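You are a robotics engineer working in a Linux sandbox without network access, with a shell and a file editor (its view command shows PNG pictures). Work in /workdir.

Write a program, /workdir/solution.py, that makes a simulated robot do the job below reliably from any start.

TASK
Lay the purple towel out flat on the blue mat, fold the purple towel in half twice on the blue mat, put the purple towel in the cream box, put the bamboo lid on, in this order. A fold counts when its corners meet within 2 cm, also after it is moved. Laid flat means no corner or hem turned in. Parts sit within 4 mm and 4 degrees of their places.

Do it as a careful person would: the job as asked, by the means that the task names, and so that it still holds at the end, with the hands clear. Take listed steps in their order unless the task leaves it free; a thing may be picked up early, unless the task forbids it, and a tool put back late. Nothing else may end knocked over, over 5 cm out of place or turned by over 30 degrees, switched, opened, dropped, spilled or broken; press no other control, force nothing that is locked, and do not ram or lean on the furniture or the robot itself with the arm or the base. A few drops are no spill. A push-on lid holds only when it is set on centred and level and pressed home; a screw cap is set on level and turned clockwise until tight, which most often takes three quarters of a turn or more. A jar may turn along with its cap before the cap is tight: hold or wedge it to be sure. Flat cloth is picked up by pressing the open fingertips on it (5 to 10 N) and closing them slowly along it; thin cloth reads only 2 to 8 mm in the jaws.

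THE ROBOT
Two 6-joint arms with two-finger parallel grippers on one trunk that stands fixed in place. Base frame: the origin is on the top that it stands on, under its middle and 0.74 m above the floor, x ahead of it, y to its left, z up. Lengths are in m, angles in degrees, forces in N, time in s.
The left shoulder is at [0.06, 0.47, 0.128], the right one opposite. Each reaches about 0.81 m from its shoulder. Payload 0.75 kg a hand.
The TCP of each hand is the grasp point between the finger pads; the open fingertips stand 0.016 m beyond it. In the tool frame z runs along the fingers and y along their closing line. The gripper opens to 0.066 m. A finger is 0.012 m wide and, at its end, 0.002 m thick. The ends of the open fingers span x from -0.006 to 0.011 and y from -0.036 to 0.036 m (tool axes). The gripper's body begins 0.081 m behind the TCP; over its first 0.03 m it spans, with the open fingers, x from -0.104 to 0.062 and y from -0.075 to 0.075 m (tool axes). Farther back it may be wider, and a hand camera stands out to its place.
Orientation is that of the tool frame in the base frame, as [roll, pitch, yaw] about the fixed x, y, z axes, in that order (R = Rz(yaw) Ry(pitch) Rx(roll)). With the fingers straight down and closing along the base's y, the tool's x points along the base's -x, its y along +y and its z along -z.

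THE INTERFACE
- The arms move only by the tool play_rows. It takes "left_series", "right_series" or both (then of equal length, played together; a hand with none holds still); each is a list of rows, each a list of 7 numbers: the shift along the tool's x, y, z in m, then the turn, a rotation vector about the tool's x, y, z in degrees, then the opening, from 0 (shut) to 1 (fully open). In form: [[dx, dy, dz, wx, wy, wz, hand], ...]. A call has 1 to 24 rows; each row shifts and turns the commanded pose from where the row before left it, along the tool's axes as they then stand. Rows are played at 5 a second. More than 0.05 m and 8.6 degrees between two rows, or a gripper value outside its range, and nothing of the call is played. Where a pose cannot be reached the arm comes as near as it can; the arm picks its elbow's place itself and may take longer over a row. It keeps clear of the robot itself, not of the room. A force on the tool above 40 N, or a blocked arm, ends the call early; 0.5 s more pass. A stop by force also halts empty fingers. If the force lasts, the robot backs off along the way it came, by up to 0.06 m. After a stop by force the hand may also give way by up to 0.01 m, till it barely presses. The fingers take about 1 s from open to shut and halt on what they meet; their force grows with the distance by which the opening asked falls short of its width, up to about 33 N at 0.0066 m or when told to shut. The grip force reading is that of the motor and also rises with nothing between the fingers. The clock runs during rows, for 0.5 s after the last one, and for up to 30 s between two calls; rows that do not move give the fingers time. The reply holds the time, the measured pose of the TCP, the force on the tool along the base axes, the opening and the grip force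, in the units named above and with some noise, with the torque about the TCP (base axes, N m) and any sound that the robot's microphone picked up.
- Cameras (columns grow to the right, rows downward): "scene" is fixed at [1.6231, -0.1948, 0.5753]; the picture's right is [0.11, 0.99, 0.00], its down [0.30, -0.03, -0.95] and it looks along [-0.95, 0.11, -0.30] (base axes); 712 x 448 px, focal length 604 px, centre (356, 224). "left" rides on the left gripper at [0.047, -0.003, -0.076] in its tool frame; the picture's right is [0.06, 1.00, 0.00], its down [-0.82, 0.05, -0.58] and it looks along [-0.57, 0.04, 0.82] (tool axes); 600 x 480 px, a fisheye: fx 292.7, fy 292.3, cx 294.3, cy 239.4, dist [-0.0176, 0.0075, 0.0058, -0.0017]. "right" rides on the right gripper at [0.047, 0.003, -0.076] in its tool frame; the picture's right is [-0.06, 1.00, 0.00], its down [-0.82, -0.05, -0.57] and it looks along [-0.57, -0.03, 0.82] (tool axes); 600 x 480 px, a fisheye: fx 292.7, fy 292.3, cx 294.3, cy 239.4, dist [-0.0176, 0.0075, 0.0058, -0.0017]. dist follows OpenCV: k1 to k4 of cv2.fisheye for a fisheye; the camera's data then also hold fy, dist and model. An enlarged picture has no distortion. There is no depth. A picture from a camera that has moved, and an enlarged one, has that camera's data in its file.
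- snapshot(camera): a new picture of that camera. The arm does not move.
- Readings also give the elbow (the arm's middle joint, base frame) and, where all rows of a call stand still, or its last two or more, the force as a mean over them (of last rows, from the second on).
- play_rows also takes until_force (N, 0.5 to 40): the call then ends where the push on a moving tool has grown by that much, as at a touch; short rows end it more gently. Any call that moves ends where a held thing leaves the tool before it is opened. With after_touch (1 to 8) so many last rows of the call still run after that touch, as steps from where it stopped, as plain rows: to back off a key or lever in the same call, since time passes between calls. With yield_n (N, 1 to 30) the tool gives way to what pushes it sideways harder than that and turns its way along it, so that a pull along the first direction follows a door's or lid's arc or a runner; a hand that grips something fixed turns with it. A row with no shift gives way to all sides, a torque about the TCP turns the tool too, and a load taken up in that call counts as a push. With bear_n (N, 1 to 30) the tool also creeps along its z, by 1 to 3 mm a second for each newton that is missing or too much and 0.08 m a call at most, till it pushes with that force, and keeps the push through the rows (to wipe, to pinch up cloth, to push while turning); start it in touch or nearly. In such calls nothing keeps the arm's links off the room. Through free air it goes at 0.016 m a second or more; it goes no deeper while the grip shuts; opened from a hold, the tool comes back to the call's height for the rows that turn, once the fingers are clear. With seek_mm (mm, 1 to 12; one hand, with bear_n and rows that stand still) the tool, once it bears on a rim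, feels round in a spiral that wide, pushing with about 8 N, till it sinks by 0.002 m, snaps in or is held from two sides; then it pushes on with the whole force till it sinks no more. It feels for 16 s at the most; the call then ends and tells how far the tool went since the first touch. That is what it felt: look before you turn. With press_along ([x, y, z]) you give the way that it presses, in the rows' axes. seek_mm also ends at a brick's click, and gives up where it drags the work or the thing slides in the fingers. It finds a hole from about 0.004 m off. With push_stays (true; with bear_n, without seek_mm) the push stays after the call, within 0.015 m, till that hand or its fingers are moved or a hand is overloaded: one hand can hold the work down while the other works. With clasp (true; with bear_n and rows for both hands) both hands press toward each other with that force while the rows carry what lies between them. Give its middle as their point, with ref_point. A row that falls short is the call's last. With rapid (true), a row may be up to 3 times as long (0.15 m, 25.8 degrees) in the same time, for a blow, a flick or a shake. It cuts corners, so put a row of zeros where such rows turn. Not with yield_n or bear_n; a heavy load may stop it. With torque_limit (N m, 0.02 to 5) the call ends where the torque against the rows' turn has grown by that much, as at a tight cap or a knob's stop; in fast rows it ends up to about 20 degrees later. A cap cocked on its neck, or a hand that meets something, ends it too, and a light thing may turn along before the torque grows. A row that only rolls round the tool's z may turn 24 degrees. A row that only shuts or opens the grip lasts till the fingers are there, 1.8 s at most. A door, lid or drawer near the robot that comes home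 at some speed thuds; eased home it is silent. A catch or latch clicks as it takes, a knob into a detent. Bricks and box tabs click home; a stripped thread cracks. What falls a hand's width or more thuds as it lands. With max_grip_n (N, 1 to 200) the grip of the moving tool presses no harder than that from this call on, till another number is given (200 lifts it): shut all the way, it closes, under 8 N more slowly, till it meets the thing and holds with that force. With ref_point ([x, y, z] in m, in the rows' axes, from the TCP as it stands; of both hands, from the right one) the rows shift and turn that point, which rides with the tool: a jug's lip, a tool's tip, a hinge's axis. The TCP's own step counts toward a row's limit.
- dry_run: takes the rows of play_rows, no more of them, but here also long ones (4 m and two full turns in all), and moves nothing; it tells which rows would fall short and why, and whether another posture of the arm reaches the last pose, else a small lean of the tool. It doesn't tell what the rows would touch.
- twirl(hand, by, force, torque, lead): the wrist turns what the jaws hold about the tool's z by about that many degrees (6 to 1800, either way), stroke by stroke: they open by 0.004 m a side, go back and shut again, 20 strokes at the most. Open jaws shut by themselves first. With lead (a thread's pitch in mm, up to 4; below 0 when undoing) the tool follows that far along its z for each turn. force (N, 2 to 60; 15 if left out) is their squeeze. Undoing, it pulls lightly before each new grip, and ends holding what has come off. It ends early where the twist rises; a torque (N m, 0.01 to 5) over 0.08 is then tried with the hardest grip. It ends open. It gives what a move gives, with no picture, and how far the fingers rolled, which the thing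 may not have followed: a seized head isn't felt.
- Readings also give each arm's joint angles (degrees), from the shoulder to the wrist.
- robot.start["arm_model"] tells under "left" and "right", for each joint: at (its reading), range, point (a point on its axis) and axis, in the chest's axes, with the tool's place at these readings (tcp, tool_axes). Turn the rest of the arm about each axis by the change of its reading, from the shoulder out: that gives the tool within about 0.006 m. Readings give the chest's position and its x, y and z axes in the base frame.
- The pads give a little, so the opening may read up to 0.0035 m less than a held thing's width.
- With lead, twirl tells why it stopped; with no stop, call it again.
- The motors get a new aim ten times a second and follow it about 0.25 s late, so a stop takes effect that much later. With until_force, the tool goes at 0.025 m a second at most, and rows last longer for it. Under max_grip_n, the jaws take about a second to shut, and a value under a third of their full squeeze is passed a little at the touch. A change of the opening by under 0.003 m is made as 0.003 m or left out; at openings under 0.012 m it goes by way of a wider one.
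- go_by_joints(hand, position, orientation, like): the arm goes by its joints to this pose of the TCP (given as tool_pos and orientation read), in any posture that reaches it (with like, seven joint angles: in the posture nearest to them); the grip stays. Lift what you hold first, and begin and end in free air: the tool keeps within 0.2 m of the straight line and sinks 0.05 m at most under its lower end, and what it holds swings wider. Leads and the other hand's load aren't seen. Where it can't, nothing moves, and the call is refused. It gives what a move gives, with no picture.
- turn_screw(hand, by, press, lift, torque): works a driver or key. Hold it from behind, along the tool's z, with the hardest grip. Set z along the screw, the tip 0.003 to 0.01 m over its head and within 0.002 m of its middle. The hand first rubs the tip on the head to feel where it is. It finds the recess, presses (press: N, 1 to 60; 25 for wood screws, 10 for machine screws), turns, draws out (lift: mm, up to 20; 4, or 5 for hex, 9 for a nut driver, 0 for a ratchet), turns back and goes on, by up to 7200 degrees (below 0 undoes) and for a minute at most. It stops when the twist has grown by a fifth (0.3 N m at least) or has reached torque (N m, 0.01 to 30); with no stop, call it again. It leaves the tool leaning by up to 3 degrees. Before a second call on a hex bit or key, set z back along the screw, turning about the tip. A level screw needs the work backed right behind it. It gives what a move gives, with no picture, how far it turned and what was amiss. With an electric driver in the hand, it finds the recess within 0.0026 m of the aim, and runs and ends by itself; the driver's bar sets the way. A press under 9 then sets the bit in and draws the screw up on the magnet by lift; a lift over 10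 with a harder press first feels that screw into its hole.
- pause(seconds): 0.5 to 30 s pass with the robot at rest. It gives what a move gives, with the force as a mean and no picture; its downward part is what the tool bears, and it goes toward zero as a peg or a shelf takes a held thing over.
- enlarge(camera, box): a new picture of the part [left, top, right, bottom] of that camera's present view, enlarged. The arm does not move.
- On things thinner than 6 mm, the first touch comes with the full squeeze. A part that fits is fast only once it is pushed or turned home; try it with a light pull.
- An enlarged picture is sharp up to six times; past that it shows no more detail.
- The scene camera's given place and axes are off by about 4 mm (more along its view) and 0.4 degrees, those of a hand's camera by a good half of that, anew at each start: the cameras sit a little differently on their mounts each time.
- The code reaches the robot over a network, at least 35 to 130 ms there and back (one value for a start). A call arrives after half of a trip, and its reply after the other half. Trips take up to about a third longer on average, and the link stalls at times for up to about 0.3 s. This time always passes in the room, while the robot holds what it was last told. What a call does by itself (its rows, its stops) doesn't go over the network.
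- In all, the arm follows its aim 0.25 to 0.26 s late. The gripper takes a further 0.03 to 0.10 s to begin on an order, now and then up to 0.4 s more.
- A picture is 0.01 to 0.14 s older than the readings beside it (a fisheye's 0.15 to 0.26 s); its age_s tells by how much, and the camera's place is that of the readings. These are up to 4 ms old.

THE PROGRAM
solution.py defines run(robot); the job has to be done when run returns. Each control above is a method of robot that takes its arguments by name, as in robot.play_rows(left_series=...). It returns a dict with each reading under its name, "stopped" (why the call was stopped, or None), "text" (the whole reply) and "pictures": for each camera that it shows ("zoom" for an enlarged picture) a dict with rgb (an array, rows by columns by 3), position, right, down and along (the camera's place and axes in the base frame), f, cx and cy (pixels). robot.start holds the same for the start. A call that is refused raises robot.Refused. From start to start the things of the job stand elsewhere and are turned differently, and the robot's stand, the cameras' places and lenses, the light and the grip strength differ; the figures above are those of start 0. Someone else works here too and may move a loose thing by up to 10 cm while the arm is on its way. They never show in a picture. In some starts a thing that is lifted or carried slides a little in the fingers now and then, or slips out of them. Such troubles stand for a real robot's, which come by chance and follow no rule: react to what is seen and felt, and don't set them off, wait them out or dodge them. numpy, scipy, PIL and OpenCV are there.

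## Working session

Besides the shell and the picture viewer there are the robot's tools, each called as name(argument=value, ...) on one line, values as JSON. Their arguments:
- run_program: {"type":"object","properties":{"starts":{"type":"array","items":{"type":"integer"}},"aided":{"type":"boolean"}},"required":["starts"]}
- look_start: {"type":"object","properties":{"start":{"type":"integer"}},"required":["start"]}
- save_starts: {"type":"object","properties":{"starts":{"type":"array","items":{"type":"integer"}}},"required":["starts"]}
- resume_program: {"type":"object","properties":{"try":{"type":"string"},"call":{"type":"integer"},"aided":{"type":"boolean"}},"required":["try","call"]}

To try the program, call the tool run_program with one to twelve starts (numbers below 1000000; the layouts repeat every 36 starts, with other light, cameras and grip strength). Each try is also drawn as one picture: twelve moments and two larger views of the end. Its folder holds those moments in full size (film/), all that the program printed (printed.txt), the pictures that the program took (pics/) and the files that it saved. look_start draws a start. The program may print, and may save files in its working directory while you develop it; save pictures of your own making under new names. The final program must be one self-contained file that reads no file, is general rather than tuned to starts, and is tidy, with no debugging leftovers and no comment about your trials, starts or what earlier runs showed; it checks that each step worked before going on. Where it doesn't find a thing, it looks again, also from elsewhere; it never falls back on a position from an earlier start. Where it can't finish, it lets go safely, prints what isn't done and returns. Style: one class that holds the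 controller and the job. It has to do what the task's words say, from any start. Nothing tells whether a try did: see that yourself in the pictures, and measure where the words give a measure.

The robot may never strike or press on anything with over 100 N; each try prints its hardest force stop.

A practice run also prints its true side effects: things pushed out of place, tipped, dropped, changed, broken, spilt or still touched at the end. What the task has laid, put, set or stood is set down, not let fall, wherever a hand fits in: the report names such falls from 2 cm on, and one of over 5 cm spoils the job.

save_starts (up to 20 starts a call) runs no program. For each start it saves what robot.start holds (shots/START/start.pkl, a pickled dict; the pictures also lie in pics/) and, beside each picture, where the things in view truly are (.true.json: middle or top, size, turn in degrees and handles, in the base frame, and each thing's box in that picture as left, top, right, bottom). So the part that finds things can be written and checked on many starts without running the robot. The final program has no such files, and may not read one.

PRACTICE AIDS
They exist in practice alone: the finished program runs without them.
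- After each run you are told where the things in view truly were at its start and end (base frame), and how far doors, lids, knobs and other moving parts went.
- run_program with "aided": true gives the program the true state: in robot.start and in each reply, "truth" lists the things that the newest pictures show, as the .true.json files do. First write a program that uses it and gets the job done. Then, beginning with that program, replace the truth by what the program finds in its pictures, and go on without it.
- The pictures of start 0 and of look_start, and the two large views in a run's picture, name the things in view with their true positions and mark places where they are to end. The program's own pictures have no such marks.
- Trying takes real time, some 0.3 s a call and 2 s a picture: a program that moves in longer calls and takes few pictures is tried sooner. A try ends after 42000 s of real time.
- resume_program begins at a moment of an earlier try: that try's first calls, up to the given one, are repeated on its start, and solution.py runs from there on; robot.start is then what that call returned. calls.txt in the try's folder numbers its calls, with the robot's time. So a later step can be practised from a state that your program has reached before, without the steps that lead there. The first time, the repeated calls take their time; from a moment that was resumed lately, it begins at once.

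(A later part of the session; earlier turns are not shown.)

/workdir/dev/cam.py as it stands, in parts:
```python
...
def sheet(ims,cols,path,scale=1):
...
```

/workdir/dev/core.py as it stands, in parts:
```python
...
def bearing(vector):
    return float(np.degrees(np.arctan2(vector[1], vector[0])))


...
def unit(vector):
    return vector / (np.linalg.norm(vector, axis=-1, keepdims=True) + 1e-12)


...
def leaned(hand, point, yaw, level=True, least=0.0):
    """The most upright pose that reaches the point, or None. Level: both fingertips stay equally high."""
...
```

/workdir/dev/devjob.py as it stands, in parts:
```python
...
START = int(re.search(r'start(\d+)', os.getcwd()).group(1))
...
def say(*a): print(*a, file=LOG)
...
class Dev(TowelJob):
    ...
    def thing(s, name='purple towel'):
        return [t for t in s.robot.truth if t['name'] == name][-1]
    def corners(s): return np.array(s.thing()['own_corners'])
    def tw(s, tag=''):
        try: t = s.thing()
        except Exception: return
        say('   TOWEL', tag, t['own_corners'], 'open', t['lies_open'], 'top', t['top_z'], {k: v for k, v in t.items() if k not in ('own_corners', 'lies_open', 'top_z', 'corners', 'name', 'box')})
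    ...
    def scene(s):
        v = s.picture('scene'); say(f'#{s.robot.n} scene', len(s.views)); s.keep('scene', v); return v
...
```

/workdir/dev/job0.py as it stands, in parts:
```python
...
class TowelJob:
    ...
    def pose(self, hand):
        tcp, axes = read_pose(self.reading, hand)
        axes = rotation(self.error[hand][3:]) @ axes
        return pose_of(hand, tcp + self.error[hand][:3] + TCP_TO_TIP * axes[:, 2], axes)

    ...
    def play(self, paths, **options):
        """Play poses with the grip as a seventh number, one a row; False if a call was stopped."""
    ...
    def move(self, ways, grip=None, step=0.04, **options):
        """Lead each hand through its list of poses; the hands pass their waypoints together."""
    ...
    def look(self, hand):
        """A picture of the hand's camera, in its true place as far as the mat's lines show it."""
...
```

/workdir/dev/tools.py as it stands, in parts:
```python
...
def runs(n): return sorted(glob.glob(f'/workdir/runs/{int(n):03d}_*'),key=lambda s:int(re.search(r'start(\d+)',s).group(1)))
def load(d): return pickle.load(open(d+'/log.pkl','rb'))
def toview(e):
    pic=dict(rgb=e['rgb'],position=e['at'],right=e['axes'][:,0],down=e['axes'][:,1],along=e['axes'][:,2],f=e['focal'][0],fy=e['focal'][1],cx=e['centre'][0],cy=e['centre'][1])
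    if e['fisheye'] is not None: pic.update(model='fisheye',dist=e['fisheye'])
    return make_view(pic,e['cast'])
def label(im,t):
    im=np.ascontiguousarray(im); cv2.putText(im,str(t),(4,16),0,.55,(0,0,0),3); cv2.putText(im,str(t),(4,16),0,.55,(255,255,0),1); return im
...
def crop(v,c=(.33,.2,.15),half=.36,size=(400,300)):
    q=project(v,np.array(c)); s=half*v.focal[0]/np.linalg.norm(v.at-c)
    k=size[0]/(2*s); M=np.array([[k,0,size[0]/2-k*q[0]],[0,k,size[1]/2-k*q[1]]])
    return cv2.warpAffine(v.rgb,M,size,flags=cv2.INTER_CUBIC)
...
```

```bash
cd /workdir; cat dev/job0.py dev/devjob.py dev/e2.py dev/tools.py
```

```text
def read_pose(reading, hand):
    axes = Rotation.from_euler("xyz", reading[hand + "_orientation"], degrees=True).as_matrix()
    return np.array(reading[hand + "_tool_pos"], float), axes


def with_sag(hand, tcp, axes):
    """The aim that lets the soft arm come to rest at this pose."""
    out = tcp[:2] - SHOULDER[hand][:2]
    return tcp + [0, 0, 0.055 * out @ out], rotation([*across(out) * -0.058, 0]) @ axes


class TowelJob:
    def __init__(self, robot):
        self.robot = robot
        self.reading = robot.start
        self.error = {hand: np.zeros(6) for hand in HANDS}
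        self.calibrated = set()
        self.grip = {hand: 1.0 for hand in HANDS}
        self.mounts = {hand: [] for hand in HANDS}
        self.cast = {}
        self.mat = None

    # ------------------------------------------------------------ moving

    def pose(self, hand):
        tcp, axes = read_pose(self.reading, hand)
        axes = rotation(self.error[hand][3:]) @ axes
        return pose_of(hand, tcp + self.error[hand][:3] + TCP_TO_TIP * axes[:, 2], axes)

    def aim(self, hand, pose):
        axes = axes_of(pose)
        tcp = pose[:3] - TCP_TO_TIP * axes[:, 2] - self.error[hand][:3]
        return with_sag(hand, tcp, rotation(-self.error[hand][3:]) @ axes)

    def play(self, paths, **options):
        """Play poses with the grip as a seventh number, one a row; False if a call was stopped."""
        series = {}
        for hand, path in paths.items():
            tcp, axes = self.aim(hand, self.pose(hand))
            series[hand] = []
            for pose in path:
                next_tcp, next_axes = self.aim(hand, pose)
                spin = Rotation.from_matrix(axes.T @ next_axes).as_rotvec(degrees=True)
                series[hand].append([float(value) for value in (*(next_tcp - tcp) @ axes, *spin, pose[6])])
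                tcp, axes = next_tcp, next_axes
        for first in range(0, len(series[hand]), 24):
            rows = {hand + "_series": rows[first:first + 24] for hand, rows in series.items()}
            self.reading = self.robot.play_rows(**rows, **options)
            self.grip.update({hand: rows[first:first + 24][-1][6] for hand, rows in series.items()})
            if self.reading["stopped"]:
                return False
        return True

    def move(self, ways, grip=None, step=0.04, **options):
        """Lead each hand through its list of poses; the hands pass their waypoints together."""
        last = {hand: np.append(self.pose(hand), self.grip[hand] if grip is None else grip) for hand in ways}
        paths = {hand: [] for hand in ways}
        for goals in zip(*ways.values()):
            goals = {hand: np.append(goal, last[hand][6])[:7] for hand, goal in zip(ways, goals)}
            changes = [goals[hand] - last[hand] for hand in ways]
            count = 1 + int(max(max(np.linalg.norm(change[:3]) / step,
                                    (abs(change[3]) + np.linalg.norm(change[4:6])) / 8) for change in changes))
            for hand in ways:
                paths[hand] += list(np.linspace(last[hand], goals[hand], count + 1)[1:])
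            last = goals
        return self.play(paths, **options)

    def set_grip(self, hands, grip, rows=1, sink=0.0, **options):
        paths = {}
        for hand in hands:
            pose = self.pose(hand)
            paths[hand] = np.linspace([*pose, self.grip[hand]], [*pose - [0, 0, sink, 0, 0, 0], grip], rows + 1)[1:]
        return self.play(paths, **options)

    # ------------------------------------------------------------ looking

    def picture(self, camera):
        picture = self.robot.snapshot(camera=camera)["pictures"][camera]
        if camera not in self.cast:
            self.cast[camera] = colour_cast(make_view(picture))
        return make_view(picture, self.cast[camera])

    def look(self, hand):
        """A picture of the hand's camera, in its true place as far as the mat's lines show it."""
        view = self.picture(hand)
        tcp, axes = read_pose(self.reading, hand)
        if self.reading[hand + "_opening"] > 0.0655 and tcp[2] > 0.1:
            shift = mount_shift(view, tcp, axes)
            if shift is not None:
                self.mounts[hand].append(shift)
        if self.mounts[hand]:
            view.at = view.at + axes @ np.median(self.mounts[hand], axis=0)
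        spread = (0.003, 0.02) if hand in self.calibrated else (0.004, 0.06)
        error = fit_to_mat(view, tcp, self.error[hand], self.mat, spread)
        if error is not None:
            self.error[hand] = error
            self.calibrated.add(hand)
        view.exact = error is not None
        return move_view(view, tcp, self.error[hand])


import os, sys, time, pickle, re
np.set_printoptions(precision=4, suppress=True, linewidth=220)
START = int(re.search(r'start(\d+)', os.getcwd()).group(1))
LOG = open('log.txt', 'w', buffering=1)
def say(*a): print(*a, file=LOG)
class Spy:
    def __init__(s, robot):
        s._r = robot; s.start = robot.start; s.Refused = robot.Refused; s.n = 0; s.truth = robot.start.get('truth'); s.calls = []; s.tag = ''
    def __getattr__(s, name):
        def f(**k):
            t = time.time(); r = getattr(s._r, name)(**k); s.n += 1
            if r.get('truth'): s.truth = r['truth']
            s.calls.append((name, k, {a: b for a, b in r.items() if a not in ('pictures', 'text')}))
            if name == 'play_rows':
                hs = [h for h in HANDS if h + '_series' in k]
                say(f'#{s.n} t{r["t"]} w{time.time()-t:.0f} n{len(k[hs[0]+"_series"])}', *[f"|{h[0]} {r[h+'_tool_pos']} {r[h+'_orientation']} F{r[h+'_contact_force']} o{r[h+'_opening']} g{r[h+'_finger_force']}" for h in hs], (r['stopped'] or '')[:90],
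                    *[l[:200] for l in r['text'].split('\n') if 'reach' in l or 'sound' in l or 'hear' in l])
            return r
        return f
class Dev(TowelJob):
    def __init__(s, robot):
        super().__init__(Spy(robot)); s.views = []
    def thing(s, name='purple towel'):
        return [t for t in s.robot.truth if t['name'] == name][-1]
    def corners(s): return np.array(s.thing()['own_corners'])
    def tw(s, tag=''):
        try: t = s.thing()
        except Exception: return
        say('   TOWEL', tag, t['own_corners'], 'open', t['lies_open'], 'top', t['top_z'], {k: v for k, v in t.items() if k not in ('own_corners', 'lies_open', 'top_z', 'corners', 'name', 'box')})
    def look(s, hand, *a, **k):
        v = super().look(hand, *a, **k)
        say(f'#{s.robot.n} look', hand, len(s.views), v.exact, np.round(getattr(v, 'fit', 0), 2), (s.error[hand][:3] * 1000).round(1), np.degrees(s.error[hand][3:]).round(1), 'pose', s.pose(hand).round(3))
        s.keep(hand, v); return v
    def keep(s, name, v):
        s.views.append(dict(name=name, call=s.robot.n, rgb=v.rgb, at=v.at, axes=v.axes, focal=v.focal, centre=v.centre, fisheye=v.fisheye, cast=s.cast.get(name, (0, 0)), truth=s.robot.truth,
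                            poses={h: s.pose(h) for h in HANDS}, mat=s.mat, reading={a: b for a, b in s.reading.items() if a not in ('pictures', 'text')}, error={h: s.error[h].copy() for h in HANDS}))
    def scene(s):
        v = s.picture('scene'); say(f'#{s.robot.n} scene', len(s.views)); s.keep('scene', v); return v
    def state(s): return {k: v for k, v in vars(s).items() if k not in ('robot', 'views', 'reading')}
    def mark(s, name):
        say('MARK', name, s.robot.n); pickle.dump(s.state(), open(f'state_{name}.pkl', 'wb'))
    def save(s): pickle.dump((s.views, s.robot.calls), open('log.pkl', 'wb'))
def run(robot):
    j = Dev(robot)
    try: experiment(j)
    except Exception:
        import traceback; traceback.print_exc(); traceback.print_exc(file=LOG)
    j.save()
def P(h,xy,z,yaw,level=False,least=0):
    p=leaned(h,np.array([xy[0],xy[1],z]),yaw,level,least)
    assert p is not None,(h,xy,z,yaw)
    return p
def still(j,hands,grips,**k):
    return j.play({h:[[*j.pose(h),g] for g in grips] for h in hands},**k)
def pinch(j,h,xy,yaw):
    j.move({h:[P(h,xy,.09,yaw,True),P(h,xy,.05,yaw,True)]},grip=1); j.look(h)
    j.move({h:[P(h,xy,.008,yaw,True)]}); say('low',j.pose(h),xy)
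    if START%2: still(j,[h],[1,1,1,1,0],bear_n=5)
    else: still(j,[h],[1,1,1,1,.8,.6,.4,0],bear_n=5)
    say('closed',j.pose(h))
    for _ in range(2):
        if j.reading[h+'_finger_force']<20: still(j,[h],[0])
    j.move({h:[P(h,xy,.04,yaw,True)]},grip=0); j.look(h); j.tw('pinched')
def experiment(j):
    j.mat=np.array([*j.thing('blue mat')['top'][:2],0]); mx,my=j.mat[:2]
    j.look('left')
    j.move({'left':[P('left',[mx,my+.22],.27,0)],'right':[P('right',[.26,-.17],.22,70)]}); j.look('left'); j.look('right')
    c=j.corners()[1]; d=unit(c[:2]-j.thing()['centre'][:2])
    pinch(j,'left',c[:2]-.025*d,bearing(d))
    j.move({'left':[P('left',[.35,.33],.3,0),P('left',[.35,.2],.47,0),P('left',[.33,.0],.48,0)]}); j.scene(); j.tw('hang')
    j.move({'left':[P('left',[.33,.02],.455,0),P('left',[.33,.17],.39,20),P('left',[.33,.28],.32,40),P('left',[.33,.38],.22,60)]},step=.03 if START<3 else .05); j.scene(); j.tw('laid'); j.mark('tail')
    c=j.corners()[3]; d=unit(c[:2]-j.pose('left')[:2])
    j.move({'right':[P('right',c[:2]+[0,-.03],.16,80)]}); j.look('right')
    pinch(j,'right',c[:2]-.025*d,bearing(-d))
    j.move({'left':[P('left',[.3,.38],.26,90),P('left',[.15,.38],.25,90)],'right':[P('right',[.3,-.01],.2,90),P('right',[.15,-.035],.25,90)]}); j.scene(); j.tw('diag')
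    j.move({h:[P(h,[.16,y],.21,90),P(h,[.28,y],.16,90),P(h,[.37,y],.09,90),P(h,[.42,y],.02,90)] for h,y in (('left',.41),('right',-.005))}); j.scene(); j.tw('diag laid'); j.mark('diag')
    j.set_grip(['left'],1)
    j.move({'left':[P('left',[.42,.44],.08,90),P('left',[.32,.3],.25,0)]}); j.look('left'); j.tw('end')
    c=j.corners(); d=-unit(unit(c[1,:2]-c[2,:2])+unit(c[3,:2]-c[2,:2]))
    pinch(j,'left',c[2,:2]-.025*d,bearing(-d)); j.mark('both')
    y0=my+.01; gap=.335
    both=lambda x,z:{'left':P('left',[x,y0+gap/2],z,-115),'right':P('right',[x,y0-gap/2],z,115)}
    way=lambda L:{h:[both(*a)[h] for a in L] for h in HANDS}
    j.move(way([(.3,.2),(.17,.3)])); j.scene(); j.tw('sheet')
    j.move(way([(.17,.26),(.29,.2),(.38,.12),(mx+.09,.04),(mx+.11,.012)])); j.scene(); j.tw('sheet laid')
    j.set_grip(HANDS,.6)
    j.move({h:[j.pose(h)+[0,0,.07,0,0,0],p] for h,p in (('left',P('left',[mx+.02,my+.1],.28,0)),('right',P('right',[.26,-.17],.22,70)))}); j.set_grip(HANDS,1); j.look('left'); j.scene(); j.tw('flat'); j.mark('flat')
exec(open('/workdir/dev/core.py').read())
exec('def sheet'+open('/workdir/dev/cam.py').read().split('def sheet')[1])
import pickle,glob,os,re,sys,time
np.set_printoptions(precision=4,suppress=True,linewidth=200)
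def runs(n): return sorted(glob.glob(f'/workdir/runs/{int(n):03d}_*'),key=lambda s:int(re.search(r'start(\d+)',s).group(1)))
def load(d): return pickle.load(open(d+'/log.pkl','rb'))
def toview(e):
    pic=dict(rgb=e['rgb'],position=e['at'],right=e['axes'][:,0],down=e['axes'][:,1],along=e['axes'][:,2],f=e['focal'][0],fy=e['focal'][1],cx=e['centre'][0],cy=e['centre'][1])
    if e['fisheye'] is not None: pic.update(model='fisheye',dist=e['fisheye'])
    return make_view(pic,e['cast'])
def label(im,t):
    im=np.ascontiguousarray(im); cv2.putText(im,str(t),(4,16),0,.55,(0,0,0),3); cv2.putText(im,str(t),(4,16),0,.55,(255,255,0),1); return im
def topv(v,x0=.08,x1=.6,y0=-.2,y1=.62,res=.0015,z=.003,img=None):
    X,Y=np.meshgrid(np.arange(x0,x1,res),np.arange(y0,y1,res),indexing='ij')
    return sample(v.rgb if img is None else img,project(v,np.stack([X,Y,0*X+z],-1))).astype(np.uint8)
def crop(v,c=(.33,.2,.15),half=.36,size=(400,300)):
    q=project(v,np.array(c)); s=half*v.focal[0]/np.linalg.norm(v.at-c)
    k=size[0]/(2*s); M=np.array([[k,0,size[0]/2-k*q[0]],[0,k,size[1]/2-k*q[1]]])
    return cv2.warpAffine(v.rgb,M,size,flags=cv2.INTER_CUBIC)
def tcorners(e):
    t=[t for t in (e['truth'] or []) if t['name']=='purple towel']
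    return np.array(t[0]['own_corners']) if t else None
```

```bash
cd /workdir; cat runs/006_start0/log.txt | cut -c1-260; ls runs/006_start0 runs/006_start0/film
```

```text
#1 look left 0 True [   0.87  473.   1123.  ] [-0.1  4.6  2.9] [ 2.3 -0.3  1.6] pose [ 0.347  0.239  0.218  1.309 -0.676  2.974]
#2 t4.6 w10 n13 |l [0.3379, 0.3178, 0.2816] [-177.8, -0.1, 178.6] F[5.2, -4.0, 4.4] o0.066 g0.1 |r [0.2586, -0.1741, 0.2357] [179.7, -0.2, -110.5] F[-3.9, -6.8, -5.0] o0.066 g0.1 
#3 look left 1 True [   0.91  545.   1336.  ] [0.  3.2 0.9] [2.2 0.1 1.8] pose [ 0.338  0.321  0.266  0.418 -0.183 -0.038]
#4 look right 2 True [   0.94  446.   1020.  ] [ 3.6 -0.   0.4] [-2.2 -2.2  3.5] pose [ 0.263 -0.175  0.22  72.971  1.94  -2.243]
#5 t7.2 w5 n7 |l [0.3802, 0.4158, 0.0698] [-177.9, 0.7, 174.2] F[1.0, -1.1, 2.1] o0.066 g0.1 
#6 look left 3 True [   0.9  384.  1104. ] [-1.6  1.8  4.8] [1.9 0.9 0.8] pose [ 0.379  0.418  0.059 -4.972 -0.4   -0.278]
#7 t8.4 w5 n2 |l [0.3878, 0.4149, 0.0203] [-178.0, 0.9, 174.9] F[1.4, 0.4, 3.7] o0.066 g0.0 
low [ 0.3862  0.4167  0.0091 -4.2797 -0.1672 -0.1863] [0.3861 0.4147]
#8 t20.9 w143 n8 |l [0.3886, 0.4086, 0.0186] [-177.8, 1.5, 175.0] F[0.4, -2.6, 7.8] o0.007 g5.9 
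closed [ 0.3872  0.4103  0.0074 -4.2005  0.4198 -0.4283]
#9 t21.7 w14 n1 |l [0.3886, 0.4086, 0.0186] [-177.8, 1.5, 175.0] F[0.8, -1.6, 8.1] o0.007 g6.3 
#10 t22.6 w12 n1 |l [0.3886, 0.4086, 0.0186] [-177.8, 1.5, 175.0] F[0.9, -1.9, 7.5] o0.007 g6.6 
#11 t23.9 w15 n1 |l [0.3803, 0.4153, 0.0413] [-178.4, -0.8, 175.0] F[1.9, -1.1, -4.2] o0.0036 g33.1 
#12 look left 4 True [   0.98  434.   1116.  ] [-1.9  1.9  2. ] [2.  0.8 0.9] pose [ 0.378  0.417  0.027 -4.108 -1.695  0.408]
   TOWEL pinched [[0.276, 0.344, 0.003], [0.401, 0.412, 0.025], [0.218, 0.506, 0.003], [0.295, 0.324, 0.045]] open 0.3 top 0.087 {'centre': [0.295, 0.421, 0.023]}
#13 t28.9 w45 n20 |l [0.3336, 0.011, 0.4908] [-121.6, 26.9, -165.6] F[-4.8, 10.1, -9.7] o0.0034 g33.5 
#14 scene 5
   TOWEL hang [[0.305, -0.012, 0.129], [0.361, 0.002, 0.488], [0.32, 0.013, 0.242], [0.259, 0.003, 0.024]] open 0.13 top 0.493 {'centre': [0.311, -0.009, 0.259]}
#15 t33.8 w36 n20 |l [0.3281, 0.3739, 0.2297] [-178.4, -1.7, -122.0] F[7.0, -2.3, 2.8] o0.0032 g32.9 
#16 scene 6
   TOWEL laid [[0.312, 0.236, 0.003], [0.341, 0.395, 0.213], [0.364, 0.372, 0.006], [0.264, 0.071, 0.004]] open 0.33 top 0.24 {'centre': [0.304, 0.262, 0.064]}
MARK tail 16
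#17 t35.8 w14 n6 |r [0.2613, 0.0356, 0.1798] [178.7, 7.8, -103.6] F[-5.6, -15.0, -4.7] o0.066 g0.1 
#18 look right 7 True [   0.89  493.   1312.  ] [0.5 0.2 0.5] [-1.8 -2.8  3.2] pose [ 0.263  0.038  0.164 79.847  2.991  6.148]
#19 t37.6 w14 n4 |r [0.2693, 0.0938, 0.0745] [176.8, 12.1, -105.3] F[1.5, 1.6, 2.9] o0.066 g0.2 
#20 look right 8 True [  0.87 336.   978.  ] [-0.4  2.2  1.7] [-1.7 -3.2  3.6] pose [ 0.27   0.099  0.06  79.022  2.454 10.914]
#21 t38.9 w8 n2 |r [0.2681, 0.091, 0.0216] [176.5, 9.1, -105.6] F[-2.2, -6.9, 4.3] o0.066 g0.1 
low [ 0.2682  0.0954  0.0074 78.5688  1.6342  8.0405] [0.269  0.0955]
#22 t42.6 w35 n8 |r [0.2739, 0.0917, 0.0206] [176.9, 9.6, -105.9] F[-3.1, -11.4, 7.5] o0.0082 g24.4 
closed [ 0.2741  0.0963  0.0065 78.2698  2.179   8.4558]
#23 t43.5 w12 n1 |r [0.2627, 0.0884, 0.0349] [176.3, 7.0, -105.5] F[-4.3, -13.8, -1.6] o0.0072 g20.9 
#24 look right 9 True [   0.83  210.   1094.  ] [ 1.   2.5 -0.4] [-1.5 -3.1  3.8] pose [ 0.264  0.093  0.019 78.729  0.962  6.199]
   TOWEL pinched [[0.311, 0.235, 0.005], [0.34, 0.395, 0.212], [0.368, 0.366, 0.007], [0.256, 0.072, 0.026]] open 0.31 top 0.239 {'centre': [0.297, 0.256, 0.067]}
#25 t46.6 w31 n11 |l [0.1541, 0.3762, 0.2647] [-179.2, -2.4, -90.5] F[3.0, -1.4, 3.7] o0.0032 g32.9 |r [0.1529, -0.0276, 0.2604] [176.5, 1.4, -93.8] F[3.8, 12.8, 4.8] o0.007 g20.6 
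#26 scene 10
   TOWEL diag [[0.115, 0.068, 0.101], [0.159, 0.404, 0.25], [0.16, 0.269, 0.041], [0.153, -0.046, 0.255]] open 0.21 top 0.275 {'centre': [0.152, 0.162, 0.196]}
#27 t49.8 w33 n12 |l [0.4133, 0.411, 0.0382] [-179.3, -1.6, -90.8] F[-6.5, -0.5, 1.1] o0.0032 g32.9 |r [0.4118, -0.0123, 0.0526] [179.6, 5.4, -94.1] F[1.2, 2.2, 2.4] o0.007 g20.0 
#28 scene 11
   TOWEL diag laid [[0.277, 0.078, 0.014], [0.416, 0.435, 0.023], [0.212, 0.278, 0.007], [0.409, -0.029, 0.045]] open 0.5 top 0.064 {'centre': [0.375, 0.183, 0.017]}
MARK diag 28
#29 t51.6 w14 n1 |l [0.4156, 0.4118, 0.0375] [-178.9, -1.6, -90.6] F[-3.1, 0.3, 0.8] o0.066 g0.0 
#30 t55.1 w25 n14 |l [0.3282, 0.2999, 0.2553] [-178.5, -0.2, 180.0] F[-1.2, 0.8, -4.0] o0.066 g0.1 
#31 look left 12 True [   0.84  447.   1160.  ] [-0.2  3.2 -0.9] [2.3 0.1 1.9] pose [ 0.328  0.303  0.238  1.95  -0.271  0.841]
   TOWEL end [[0.277, 0.075, 0.015], [0.442, 0.423, 0.01], [0.213, 0.275, 0.007], [0.409, -0.03, 0.044]] open 0.53 top 0.062 {'centre': [0.378, 0.179, 0.012]}
#32 t57.2 w13 n6 |l [0.2398, 0.2641, 0.0762] [-177.3, 1.8, 165.3] F[1.6, 0.3, 2.0] o0.066 g0.0 
#33 look left 13 True [   0.82  369.   1090.  ] [2.1 4.4 0.4] [ 1.9 -0.3  0.7] pose [  0.242   0.268   0.061 -14.056   1.371  -1.181]
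#34 t58.6 w7 n2 |l [0.2365, 0.2668, 0.0239] [-178.0, 0.3, 166.7] F[1.9, 0.5, 3.2] o0.066 g0.1 
low [  0.2386   0.2712   0.0083 -12.5956   0.1357  -0.1425] [0.2374 0.2697]
#35 t66.4 w62 n8 |l [0.2359, 0.2618, 0.0193] [-177.3, 0.8, 166.9] F[-1.8, -0.8, 9.3] o0.0058 g4.6 
closed [  0.2381   0.266    0.0037 -12.4168   0.4802  -0.934 ]
#36 t67.2 w8 n1 |l [0.2359, 0.2618, 0.0193] [-177.3, 0.8, 166.9] F[-0.9, -1.5, 8.7] o0.0058 g4.5 
#37 t68.0 w8 n1 |l [0.2359, 0.2618, 0.0192] [-177.3, 0.8, 166.9] F[-0.8, -1.9, 8.3] o0.0058 g4.6 
#38 t68.9 w11 n1 |l [0.2312, 0.2686, 0.0458] [-179.2, -1.2, 166.8] F[0.1, -1.3, -4.2] o0.0056 g3.8 
#39 look left 14 True [  0.76 344.   958.  ] [ 2.2  4.  -2.9] [ 1.7 -0.4  0.6] pose [  0.233   0.273   0.027 -12.603  -1.003   1.178]
   TOWEL pinched [[0.277, 0.074, 0.015], [0.439, 0.422, 0.013], [0.212, 0.282, 0.041], [0.408, -0.03, 0.041]] open 0.5 top 0.06 {'centre': [0.376, 0.18, 0.015]}
MARK both 39
#40 t73.3 w56 n18 |l [0.1731, 0.2764, 0.316] [179.8, 1.4, 64.7] F[0.2, -0.8, -5.4] o0.0054 g3.5 |r [0.1744, -0.0485, 0.3013] [176.8, 1.3, -68.7] F[-0.9, -1.5, -5.3] o0.0064 g18.6 
#41 scene 15
   TOWEL sheet [[0.144, -0.101, 0.122], [0.224, 0.271, 0.055], [0.188, 0.298, 0.308], [0.182, -0.068, 0.296]] open 0.16 top 0.318 {'centre': [0.184, 0.1, 0.2]}
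#42 t76.8 w33 n13 |l [0.4341, 0.2758, 0.043] [179.1, 2.2, 64.3] F[-7.5, 2.4, -0.9] o0.0054 g3.6 |r [0.4347, -0.0558, 0.041] [178.3, 3.5, -68.8] F[-10.6, -9.6, -0.4] o0.0062 g17.8 
#43 scene 16
   TOWEL sheet laid [[0.318, -0.12, 0.014], [0.231, 0.265, 0.003], [0.446, 0.295, 0.033], [0.44, -0.074, 0.034]] open 0.66 top 0.053 {'centre': [0.389, 0.094, 0.01]}
#44 t78.2 w11 n1 |l [0.4368, 0.2775, 0.0426] [178.7, 2.2, 64.6] F[-3.7, 0.9, 1.0] o0.0394 g0.1 |r [0.4389, -0.0561, 0.0406] [178.9, 3.8, -68.7] F[-3.6, -2.2, 0.7] o0.0392 g0.1 
#45 t82.2 w17 n17 |l [0.3591, 0.2017, 0.2971] [-178.7, -0.4, 179.1] F[-6.7, 7.6, -6.1] o0.0394 g0.0 |r [0.2699, -0.1676, 0.2335] [176.2, -0.5, -113.9] F[6.1, 7.0, 4.5] o0.0392 g0.0 
#46 t83.6 w4 n1 |l [0.3591, 0.2004, 0.2975] [-178.6, -0.5, 179.4] F[-3.4, 3.1, -3.7] o0.066 g0.0 |r [0.2687, -0.1681, 0.2339] [176.5, -0.7, -114.1] F[6.6, 6.7, 2.9] o0.066 g0.0 
#47 look left 17 True [  0.82 297.   761.  ] [ 0.4  3.5 -0.7] [ 2.3 -0.2  1.9] pose [ 0.359  0.204  0.281  1.362 -0.343  0.854]
#48 scene 18
   TOWEL flat [[0.318, -0.121, 0.014], [0.231, 0.265, 0.003], [0.427, 0.307, 0.01], [0.416, -0.085, 0.034]] open 0.73 top 0.034 {'centre': [0.393, 0.094, 0.006]}
MARK flat 48
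runs/006_start0:
calls.txt
film
film.png
log.pkl
log.txt
pics
printed.txt
solution.py
state_both.pkl
state_diag.pkl
state_flat.pkl
state_tail.pkl

runs/006_start0/film:
00_0s.png
01_7s.png
02_29s.png
03_29s.png
04_43s.png
05_47s.png
06_55s.png
07_66s.png
08_73s.png
09_77s.png
10_84s.png
11_84s.png
```

```bash
cd /workdir; cat > /tmp/v.py <<'E'
exec(open('/workdir/dev/tools.py').read())
ims=[]
for d in [runs(6)[0],runs(6)[3]]:
    V,C=load(d)
    sc=[e for e in V if e['name']=='scene']
    for e in sc[:4]:
        ims.append(label(crop(toview(e),c=(.33,.18,.2),half=.36,size=(400,320)),d[-7:]+' #'+str(e['call'])))
    for k in (7,8,12,13):
        if k<len(V): ims.append(label(cv2.resize(V[k]['rgb'],(400,320),interpolation=cv2.INTER_AREA),V[k]['name']+str(k)))
sheet(ims,4,'/workdir/view/a.png')
E
python3 /tmp/v.py
```

```text
(no output)
```

View /workdir/view/a.png

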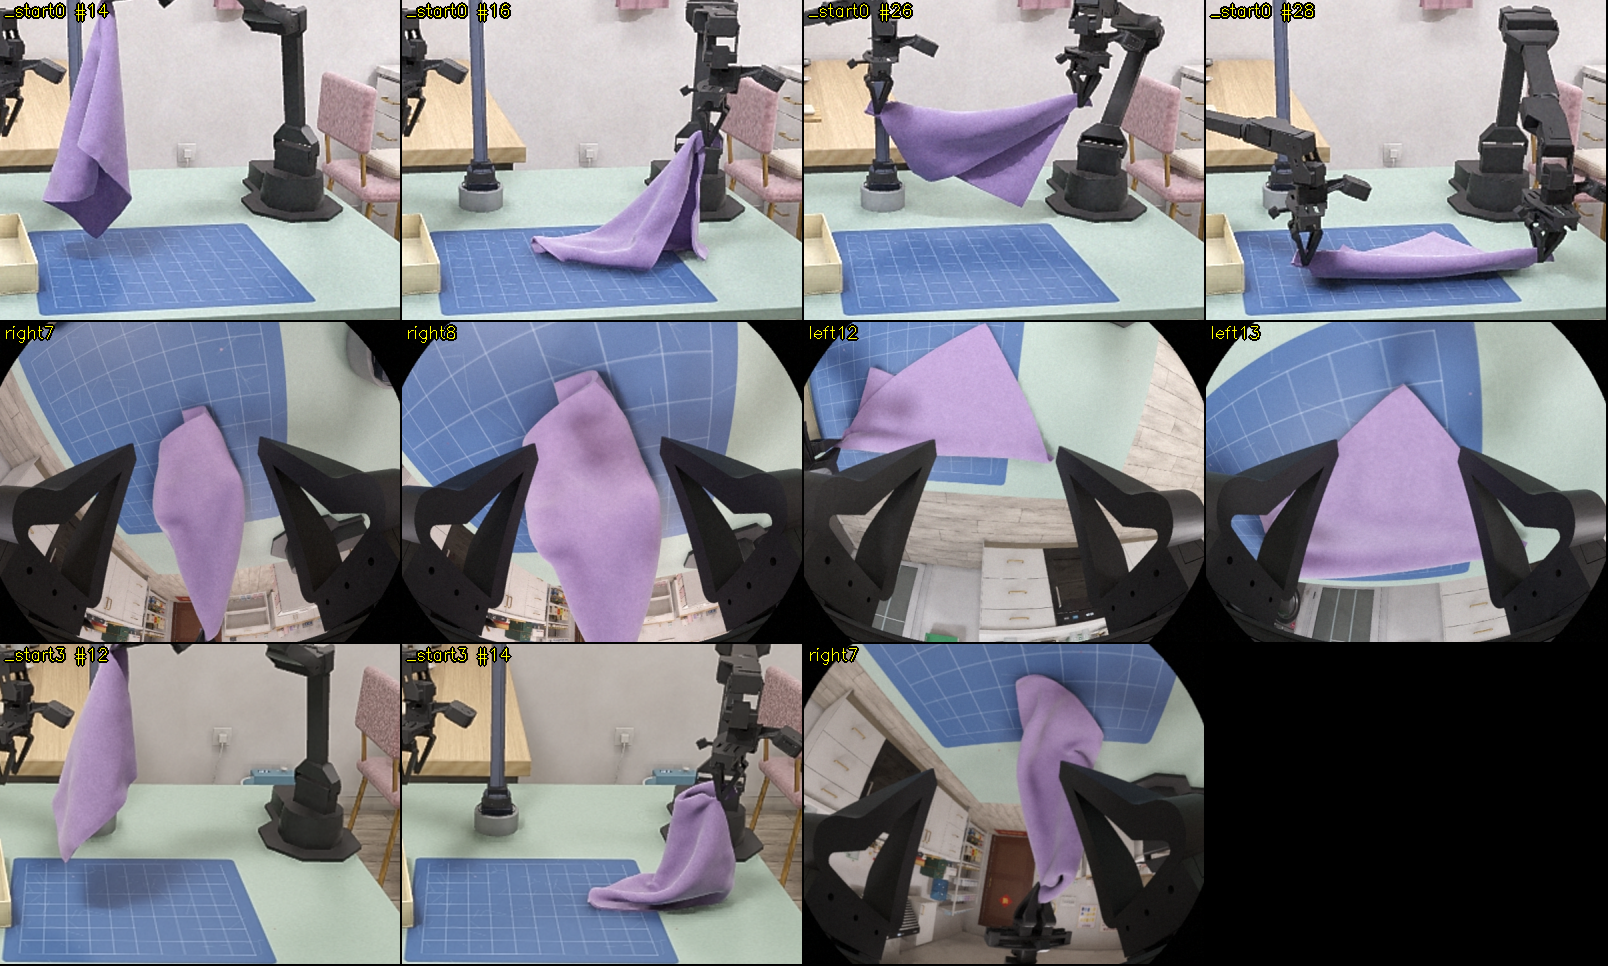

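```bash
cd /workdir; cat > /tmp/v.py <<'E'
exec(open('/workdir/dev/tools.py').read())
ims=[]
for d in runs(6):
    V,C=load(d)
    sc=[e for e in V if e['name']=='scene']
    if len(sc)<7: continue
    for e in (sc[2],sc[4],sc[5]):
        ims.append(label(crop(toview(e),c=(.3,.13,.15),half=.32,size=(360,280)),d[-7:]+' #'+str(e['call'])))
    e=[e for e in V if e['name']=='left'][-1]
    ims.append(label(cv2.resize(e['rgb'],(360,280),interpolation=cv2.INTER_AREA),'end'))
sheet(ims,4,'/workdir/view/a.png')
E
python3 /tmp/v.py
```

```text
(no output)
```

View /workdir/view/a.png

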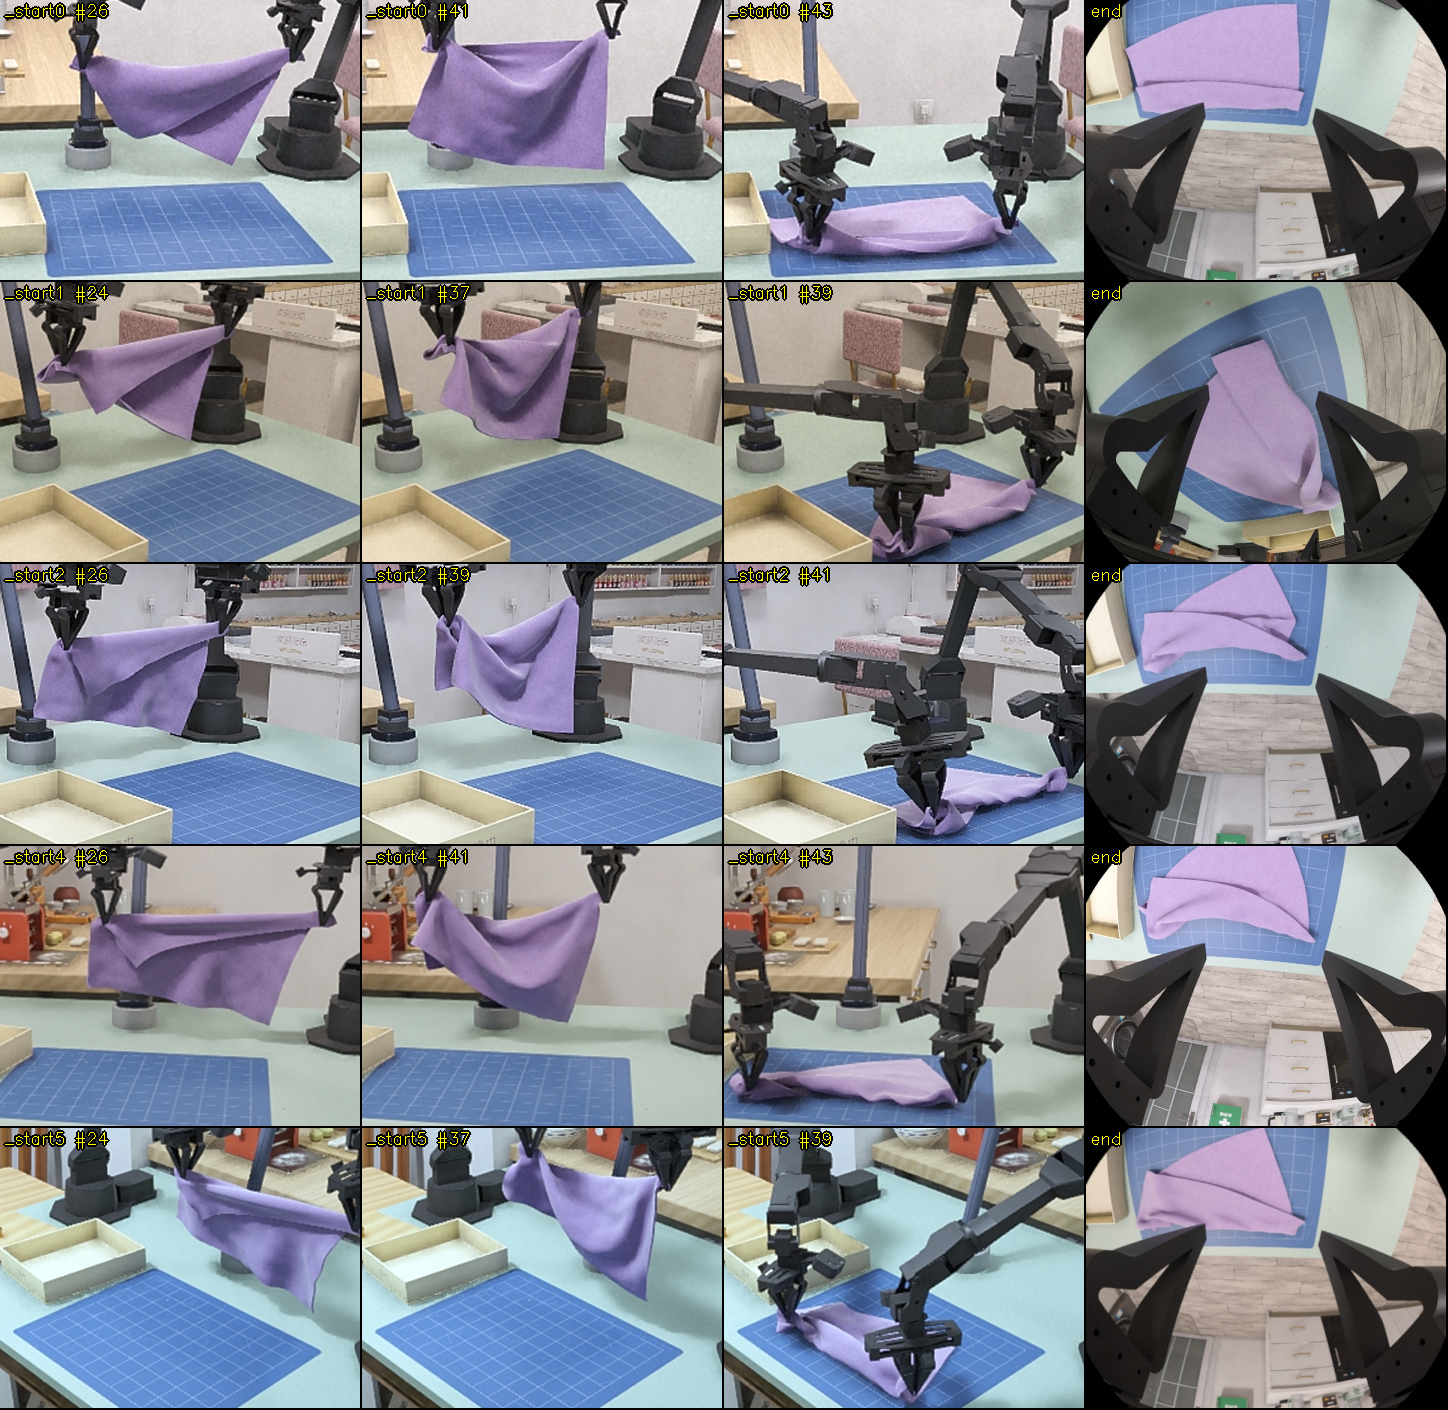

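```bash
cd /workdir; cat > dev/ecommon.py <<'E'
def P(h,xy,z,yaw,level=False,least=0):
    p=leaned(h,np.array([xy[0],xy[1],z]),yaw,level,least)
    if p is None: p=leaned(h,np.array([xy[0],xy[1],z]),yaw,False,least)
    assert p is not None,(h,xy,z,yaw)
    return p
def still(j,hands,grips,**k):
    return j.play({h:[[*j.pose(h),g] for g in grips] for h in hands},**k)
def pinch(j,spots,g=1,z=.008,bear=5,look=True):
    j.move({h:[P(h,xy,.09,yaw,True),P(h,xy,.05,yaw,True)] for h,(xy,yaw) in spots.items()},grip=g)
    if look:
        for h in spots: j.look(h)
    j.move({h:[P(h,xy,z,yaw,True)] for h,(xy,yaw) in spots.items()})
    for h in spots: say('low',h,j.pose(h),spots[h][0])
    still(j,list(spots),[g,g,g,g,0],bear_n=bear)
    for h in spots: say('closed',h,j.pose(h))
    j.move({h:[P(h,xy,.04,yaw,True)] for h,(xy,yaw) in spots.items()},grip=0)
    for h in spots: j.look(h)
    j.tw('pinched')
E
cat > dev/e3.py <<'E'
def experiment(j):
    j.mat=np.array([*j.thing('blue mat')['top'][:2],0]); mx,my=j.mat[:2]
    j.look('left')
    j.move({'left':[P('left',[mx,my+.22],.27,0)],'right':[P('right',[.26,-.17],.22,70)]}); j.look('left'); j.look('right')
    c=j.corners()[1]; d=unit(c[:2]-j.thing()['centre'][:2])
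    pinch(j,{'left':(c[:2]-.022*d,bearing(d))})
    j.move({'right':[P('right',[.3,-.12],.16,80)]})
    L=lambda y,z,yaw,x=.33:P('left',[x,y],z,yaw)
    j.move({'left':[L(.33,.3,0),L(.25,.5,0)]})
    order=[(-90,0),(90,0),(0,0),(-90,1)] if START%2 else [(90,0),(-90,0),(-90,1),(0,1)]
    for yaw,fast in order:
        yaw=min(yaw,75)
        j.move({'left':[L(.2,.5,yaw),L(.0,.5,yaw)]}); j.robot.pause(seconds=.5); j.scene(); j.tw('hang')
        hang=j.pose('left')[2]-j.corners()[:,2].min(); say('VARIANT',yaw,fast,hang)
        if fast: j.move({'left':[L(.04,hang+.005,yaw),L(.2,hang-.04,yaw),L(.3,hang-.1,yaw),L(.38,hang-.17,yaw)]},step=.1,rapid=True)
        else:
            j.move({'left':[L(.02,hang-.005,yaw),L(.06,hang-.02,yaw),L(.18,hang-.035,yaw)]}); j.scene(); j.tw('mid')
            j.move({'left':[L(.3,hang-.1,yaw),L(.38,hang-.17,yaw)]})
        j.scene(); j.look('right'); j.tw('laid')
        j.move({'left':[L(.3,.5,yaw)]})
E
cat dev/core.py dev/job0.py dev/devjob.py dev/ecommon.py dev/e3.py > solution.py
python3 - <<'E'
exec(open('/workdir/dev/core.py').read())
for yaw in (-90,0,75):
  for y,z in ((.25,.5),(.2,.5),(0,.5),(.02,.46),(.18,.43),(.3,.37),(.38,.3),(.3,.5)):
    p=leaned('left',np.array([.33,y,z]),yaw,False); print(yaw,y,z,None if p is None else p[3:].round(0))
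E
```

```text
-90 0.25 0.5 [-90.  29. -24.]
-90 0.2 0.5 [-90.  30. -30.]
-90 0 0.5 [-90.  32. -55.]
-90 0.02 0.46 [-90.  27. -45.]
-90 0.18 0.43 [-90.  16. -18.]
-90 0.3 0.37 [-90.   3.  -2.]
-90 0.38 0.3 [-90.   0.  -0.]
-90 0.3 0.5 [-90.  29. -18.]
0 0.25 0.5 [  0.  29. -24.]
0 0.2 0.5 [  0.  30. -30.]
0 0 0.5 [  0.  32. -55.]
0 0.02 0.46 [  0.  27. -45.]
0 0.18 0.43 [  0.  16. -18.]
0 0.3 0.37 [ 0.  3. -2.]
0 0.38 0.3 [-0.  0. -0.]
0 0.3 0.5 [  0.  29. -18.]
75 0.25 0.5 [ 75.  29. -24.]
75 0.2 0.5 [ 75.  30. -30.]
75 0 0.5 [ 75.  32. -55.]
75 0.02 0.46 [ 75.  27. -45.]
75 0.18 0.43 [ 75.  16. -18.]
75 0.3 0.37 [75.  3. -2.]
75 0.38 0.3 [75.  0. -0.]
75 0.3 0.5 [ 75.  29. -18.]
```

run_program(starts=[0,1,2,3], aided=true)

```text
start 0: the program ran to its end; ended at 65 s after 45 calls; force stops 0; side effects: tw towel is still touched; picture: runs/007_start0/film.png
truly, at the start (base frame, m): purple towel middle [0.295, 0.421, 0.021], its own corners [[0.276, 0.344, 0.003], [0.411, 0.413, 0.01], [0.218, 0.506, 0.003], [0.295, 0.324, 0.047]], 31% lying open; blue mat top [0.335, 0.105, 0.0], turned 90.0 degrees; cream box top [0.322, -0.229, 0.005], turned 95.0 degrees; cream box middle [0.322, -0.229, 0.028], turned 95.0 degrees; bamboo lid middle [0.288, -0.491, 0.017], turned 91.0 degrees; mirror pan middle [0.269, 0.3, -0.172], turned 90.0 degrees
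truly, at the end (base frame, m): purple towel middle [0.308, 0.284, 0.274], its own corners [[0.283, 0.282, 0.147], [0.342, 0.312, 0.521], [0.337, 0.287, 0.258], [0.257, 0.219, 0.048]], 15% lying open; blue mat top [0.335, 0.105, 0.0], turned 90.0 degrees; cream box top [0.322, -0.229, 0.005], turned 95.0 degrees; cream box middle [0.322, -0.229, 0.028], turned 95.0 degrees; bamboo lid middle [0.288, -0.491, 0.017], turned 91.0 degrees; plug-in lamp tube middle [0.242, -0.25, -0.177], turned 90.0 degrees; tube lamp body middle [0.195, -0.005, -0.144], turned 90.0 degrees; plug-in lamp tube middle [0.242, -0.305, -0.177], turned 90.0 degrees; lamp tube board middle [0.195, -0.31, -0.183], turned 90.0 degrees; plug-in lamp tube middle [0.242, -0.36, -0.177], turned 90.0 degrees

start 1: the program ran to its end; ended at 70 s after 47 calls; force stops 0; side effects: tw towel is still touched; picture: runs/007_start1/film.png
truly, at the start (base frame, m): purple towel middle [0.345, 0.524, 0.027], its own corners [[0.34, 0.441, 0.003], [0.449, 0.548, 0.009], [0.229, 0.587, 0.003], [0.374, 0.431, 0.04]], 23% lying open; blue mat top [0.335, 0.155, 0.0], turned 90.0 degrees; cream box top [0.334, -0.176, 0.005], turned 92.0 degrees; cream box middle [0.334, -0.176, 0.028], turned 92.0 degrees; bamboo lid middle [0.326, -0.416, 0.017], turned 94.0 degrees
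truly, at the end (base frame, m): purple towel middle [0.324, 0.324, 0.263], its own corners [[0.317, 0.316, 0.14], [0.316, 0.318, 0.524], [0.307, 0.34, 0.253], [0.285, 0.323, 0.027]], 14% lying open; blue mat top [0.335, 0.155, 0.0], turned 90.0 degrees; cream box top [0.334, -0.176, 0.005], turned 92.0 degrees; cream box middle [0.334, -0.176, 0.028], turned 92.0 degrees; bamboo lid middle [0.326, -0.416, 0.017], turned 94.0 degrees

start 2: the program ran to its end; ended at 67 s after 45 calls; force stops 0; side effects: tw towel is still touched; picture: runs/007_start2/film.png
truly, at the start (base frame, m): purple towel middle [0.395, 0.521, 0.026], its own corners [[0.398, 0.44, 0.003], [0.497, 0.55, 0.01], [0.282, 0.564, 0.003], [0.427, 0.432, 0.045]], 23% lying open; blue mat top [0.385, 0.155, 0.0], turned 90.0 degrees; cream box top [0.372, -0.181, 0.005], turned 96.0 degrees; cream box middle [0.372, -0.181, 0.028], turned 96.0 degrees; bamboo lid middle [0.326, -0.444, 0.017], turned 93.0 degrees
truly, at the end (base frame, m): purple towel middle [0.302, 0.296, 0.266], its own corners [[0.289, 0.318, 0.133], [0.341, 0.307, 0.508], [0.322, 0.29, 0.254], [0.259, 0.286, 0.034]], 13% lying open; blue mat top [0.385, 0.155, 0.0], turned 90.0 degrees; cream box top [0.372, -0.181, 0.005], turned 96.0 degrees; cream box middle [0.372, -0.181, 0.028], turned 96.0 degrees; bamboo lid middle [0.326, -0.444, 0.017], turned 93.0 degrees; lamp tube board middle [0.245, -0.26, -0.183], turned 90.0 degrees

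start 3: the program ran to its end; ended at 72 s after 47 calls; force stops 0; side effects: tw towel is still touched; picture: runs/007_start3/film.png
truly, at the start (base frame, m): purple towel middle [0.368, 0.422, 0.026], its own corners [[0.36, 0.341, 0.003], [0.477, 0.429, 0.01], [0.269, 0.491, 0.003], [0.375, 0.32, 0.039]], 24% lying open; blue mat top [0.335, 0.055, 0.0], turned 90.0 degrees; cream box top [0.308, -0.28, 0.005], turned 98.0 degrees; cream box middle [0.308, -0.28, 0.028], turned 98.0 degrees; bamboo lid middle [0.312, -0.527, 0.017], turned 97.0 degrees; lamp cover board middle [0.195, 0.25, -0.187], turned 90.0 degrees
truly, at the end (base frame, m): purple towel middle [0.327, 0.319, 0.263], its own corners [[0.364, 0.329, 0.132], [0.322, 0.303, 0.518], [0.351, 0.312, 0.258], [0.307, 0.348, 0.027]], 13% lying open; blue mat top [0.335, 0.055, 0.0], turned 90.0 degrees; cream box top [0.308, -0.28, 0.005], turned 98.0 degrees; cream box middle [0.308, -0.28, 0.028], turned 98.0 degrees; bamboo lid middle [0.312, -0.527, 0.017], turned 97.0 degrees; lamp tube board middle [0.195, -0.36, -0.183], turned 90.0 degrees
```

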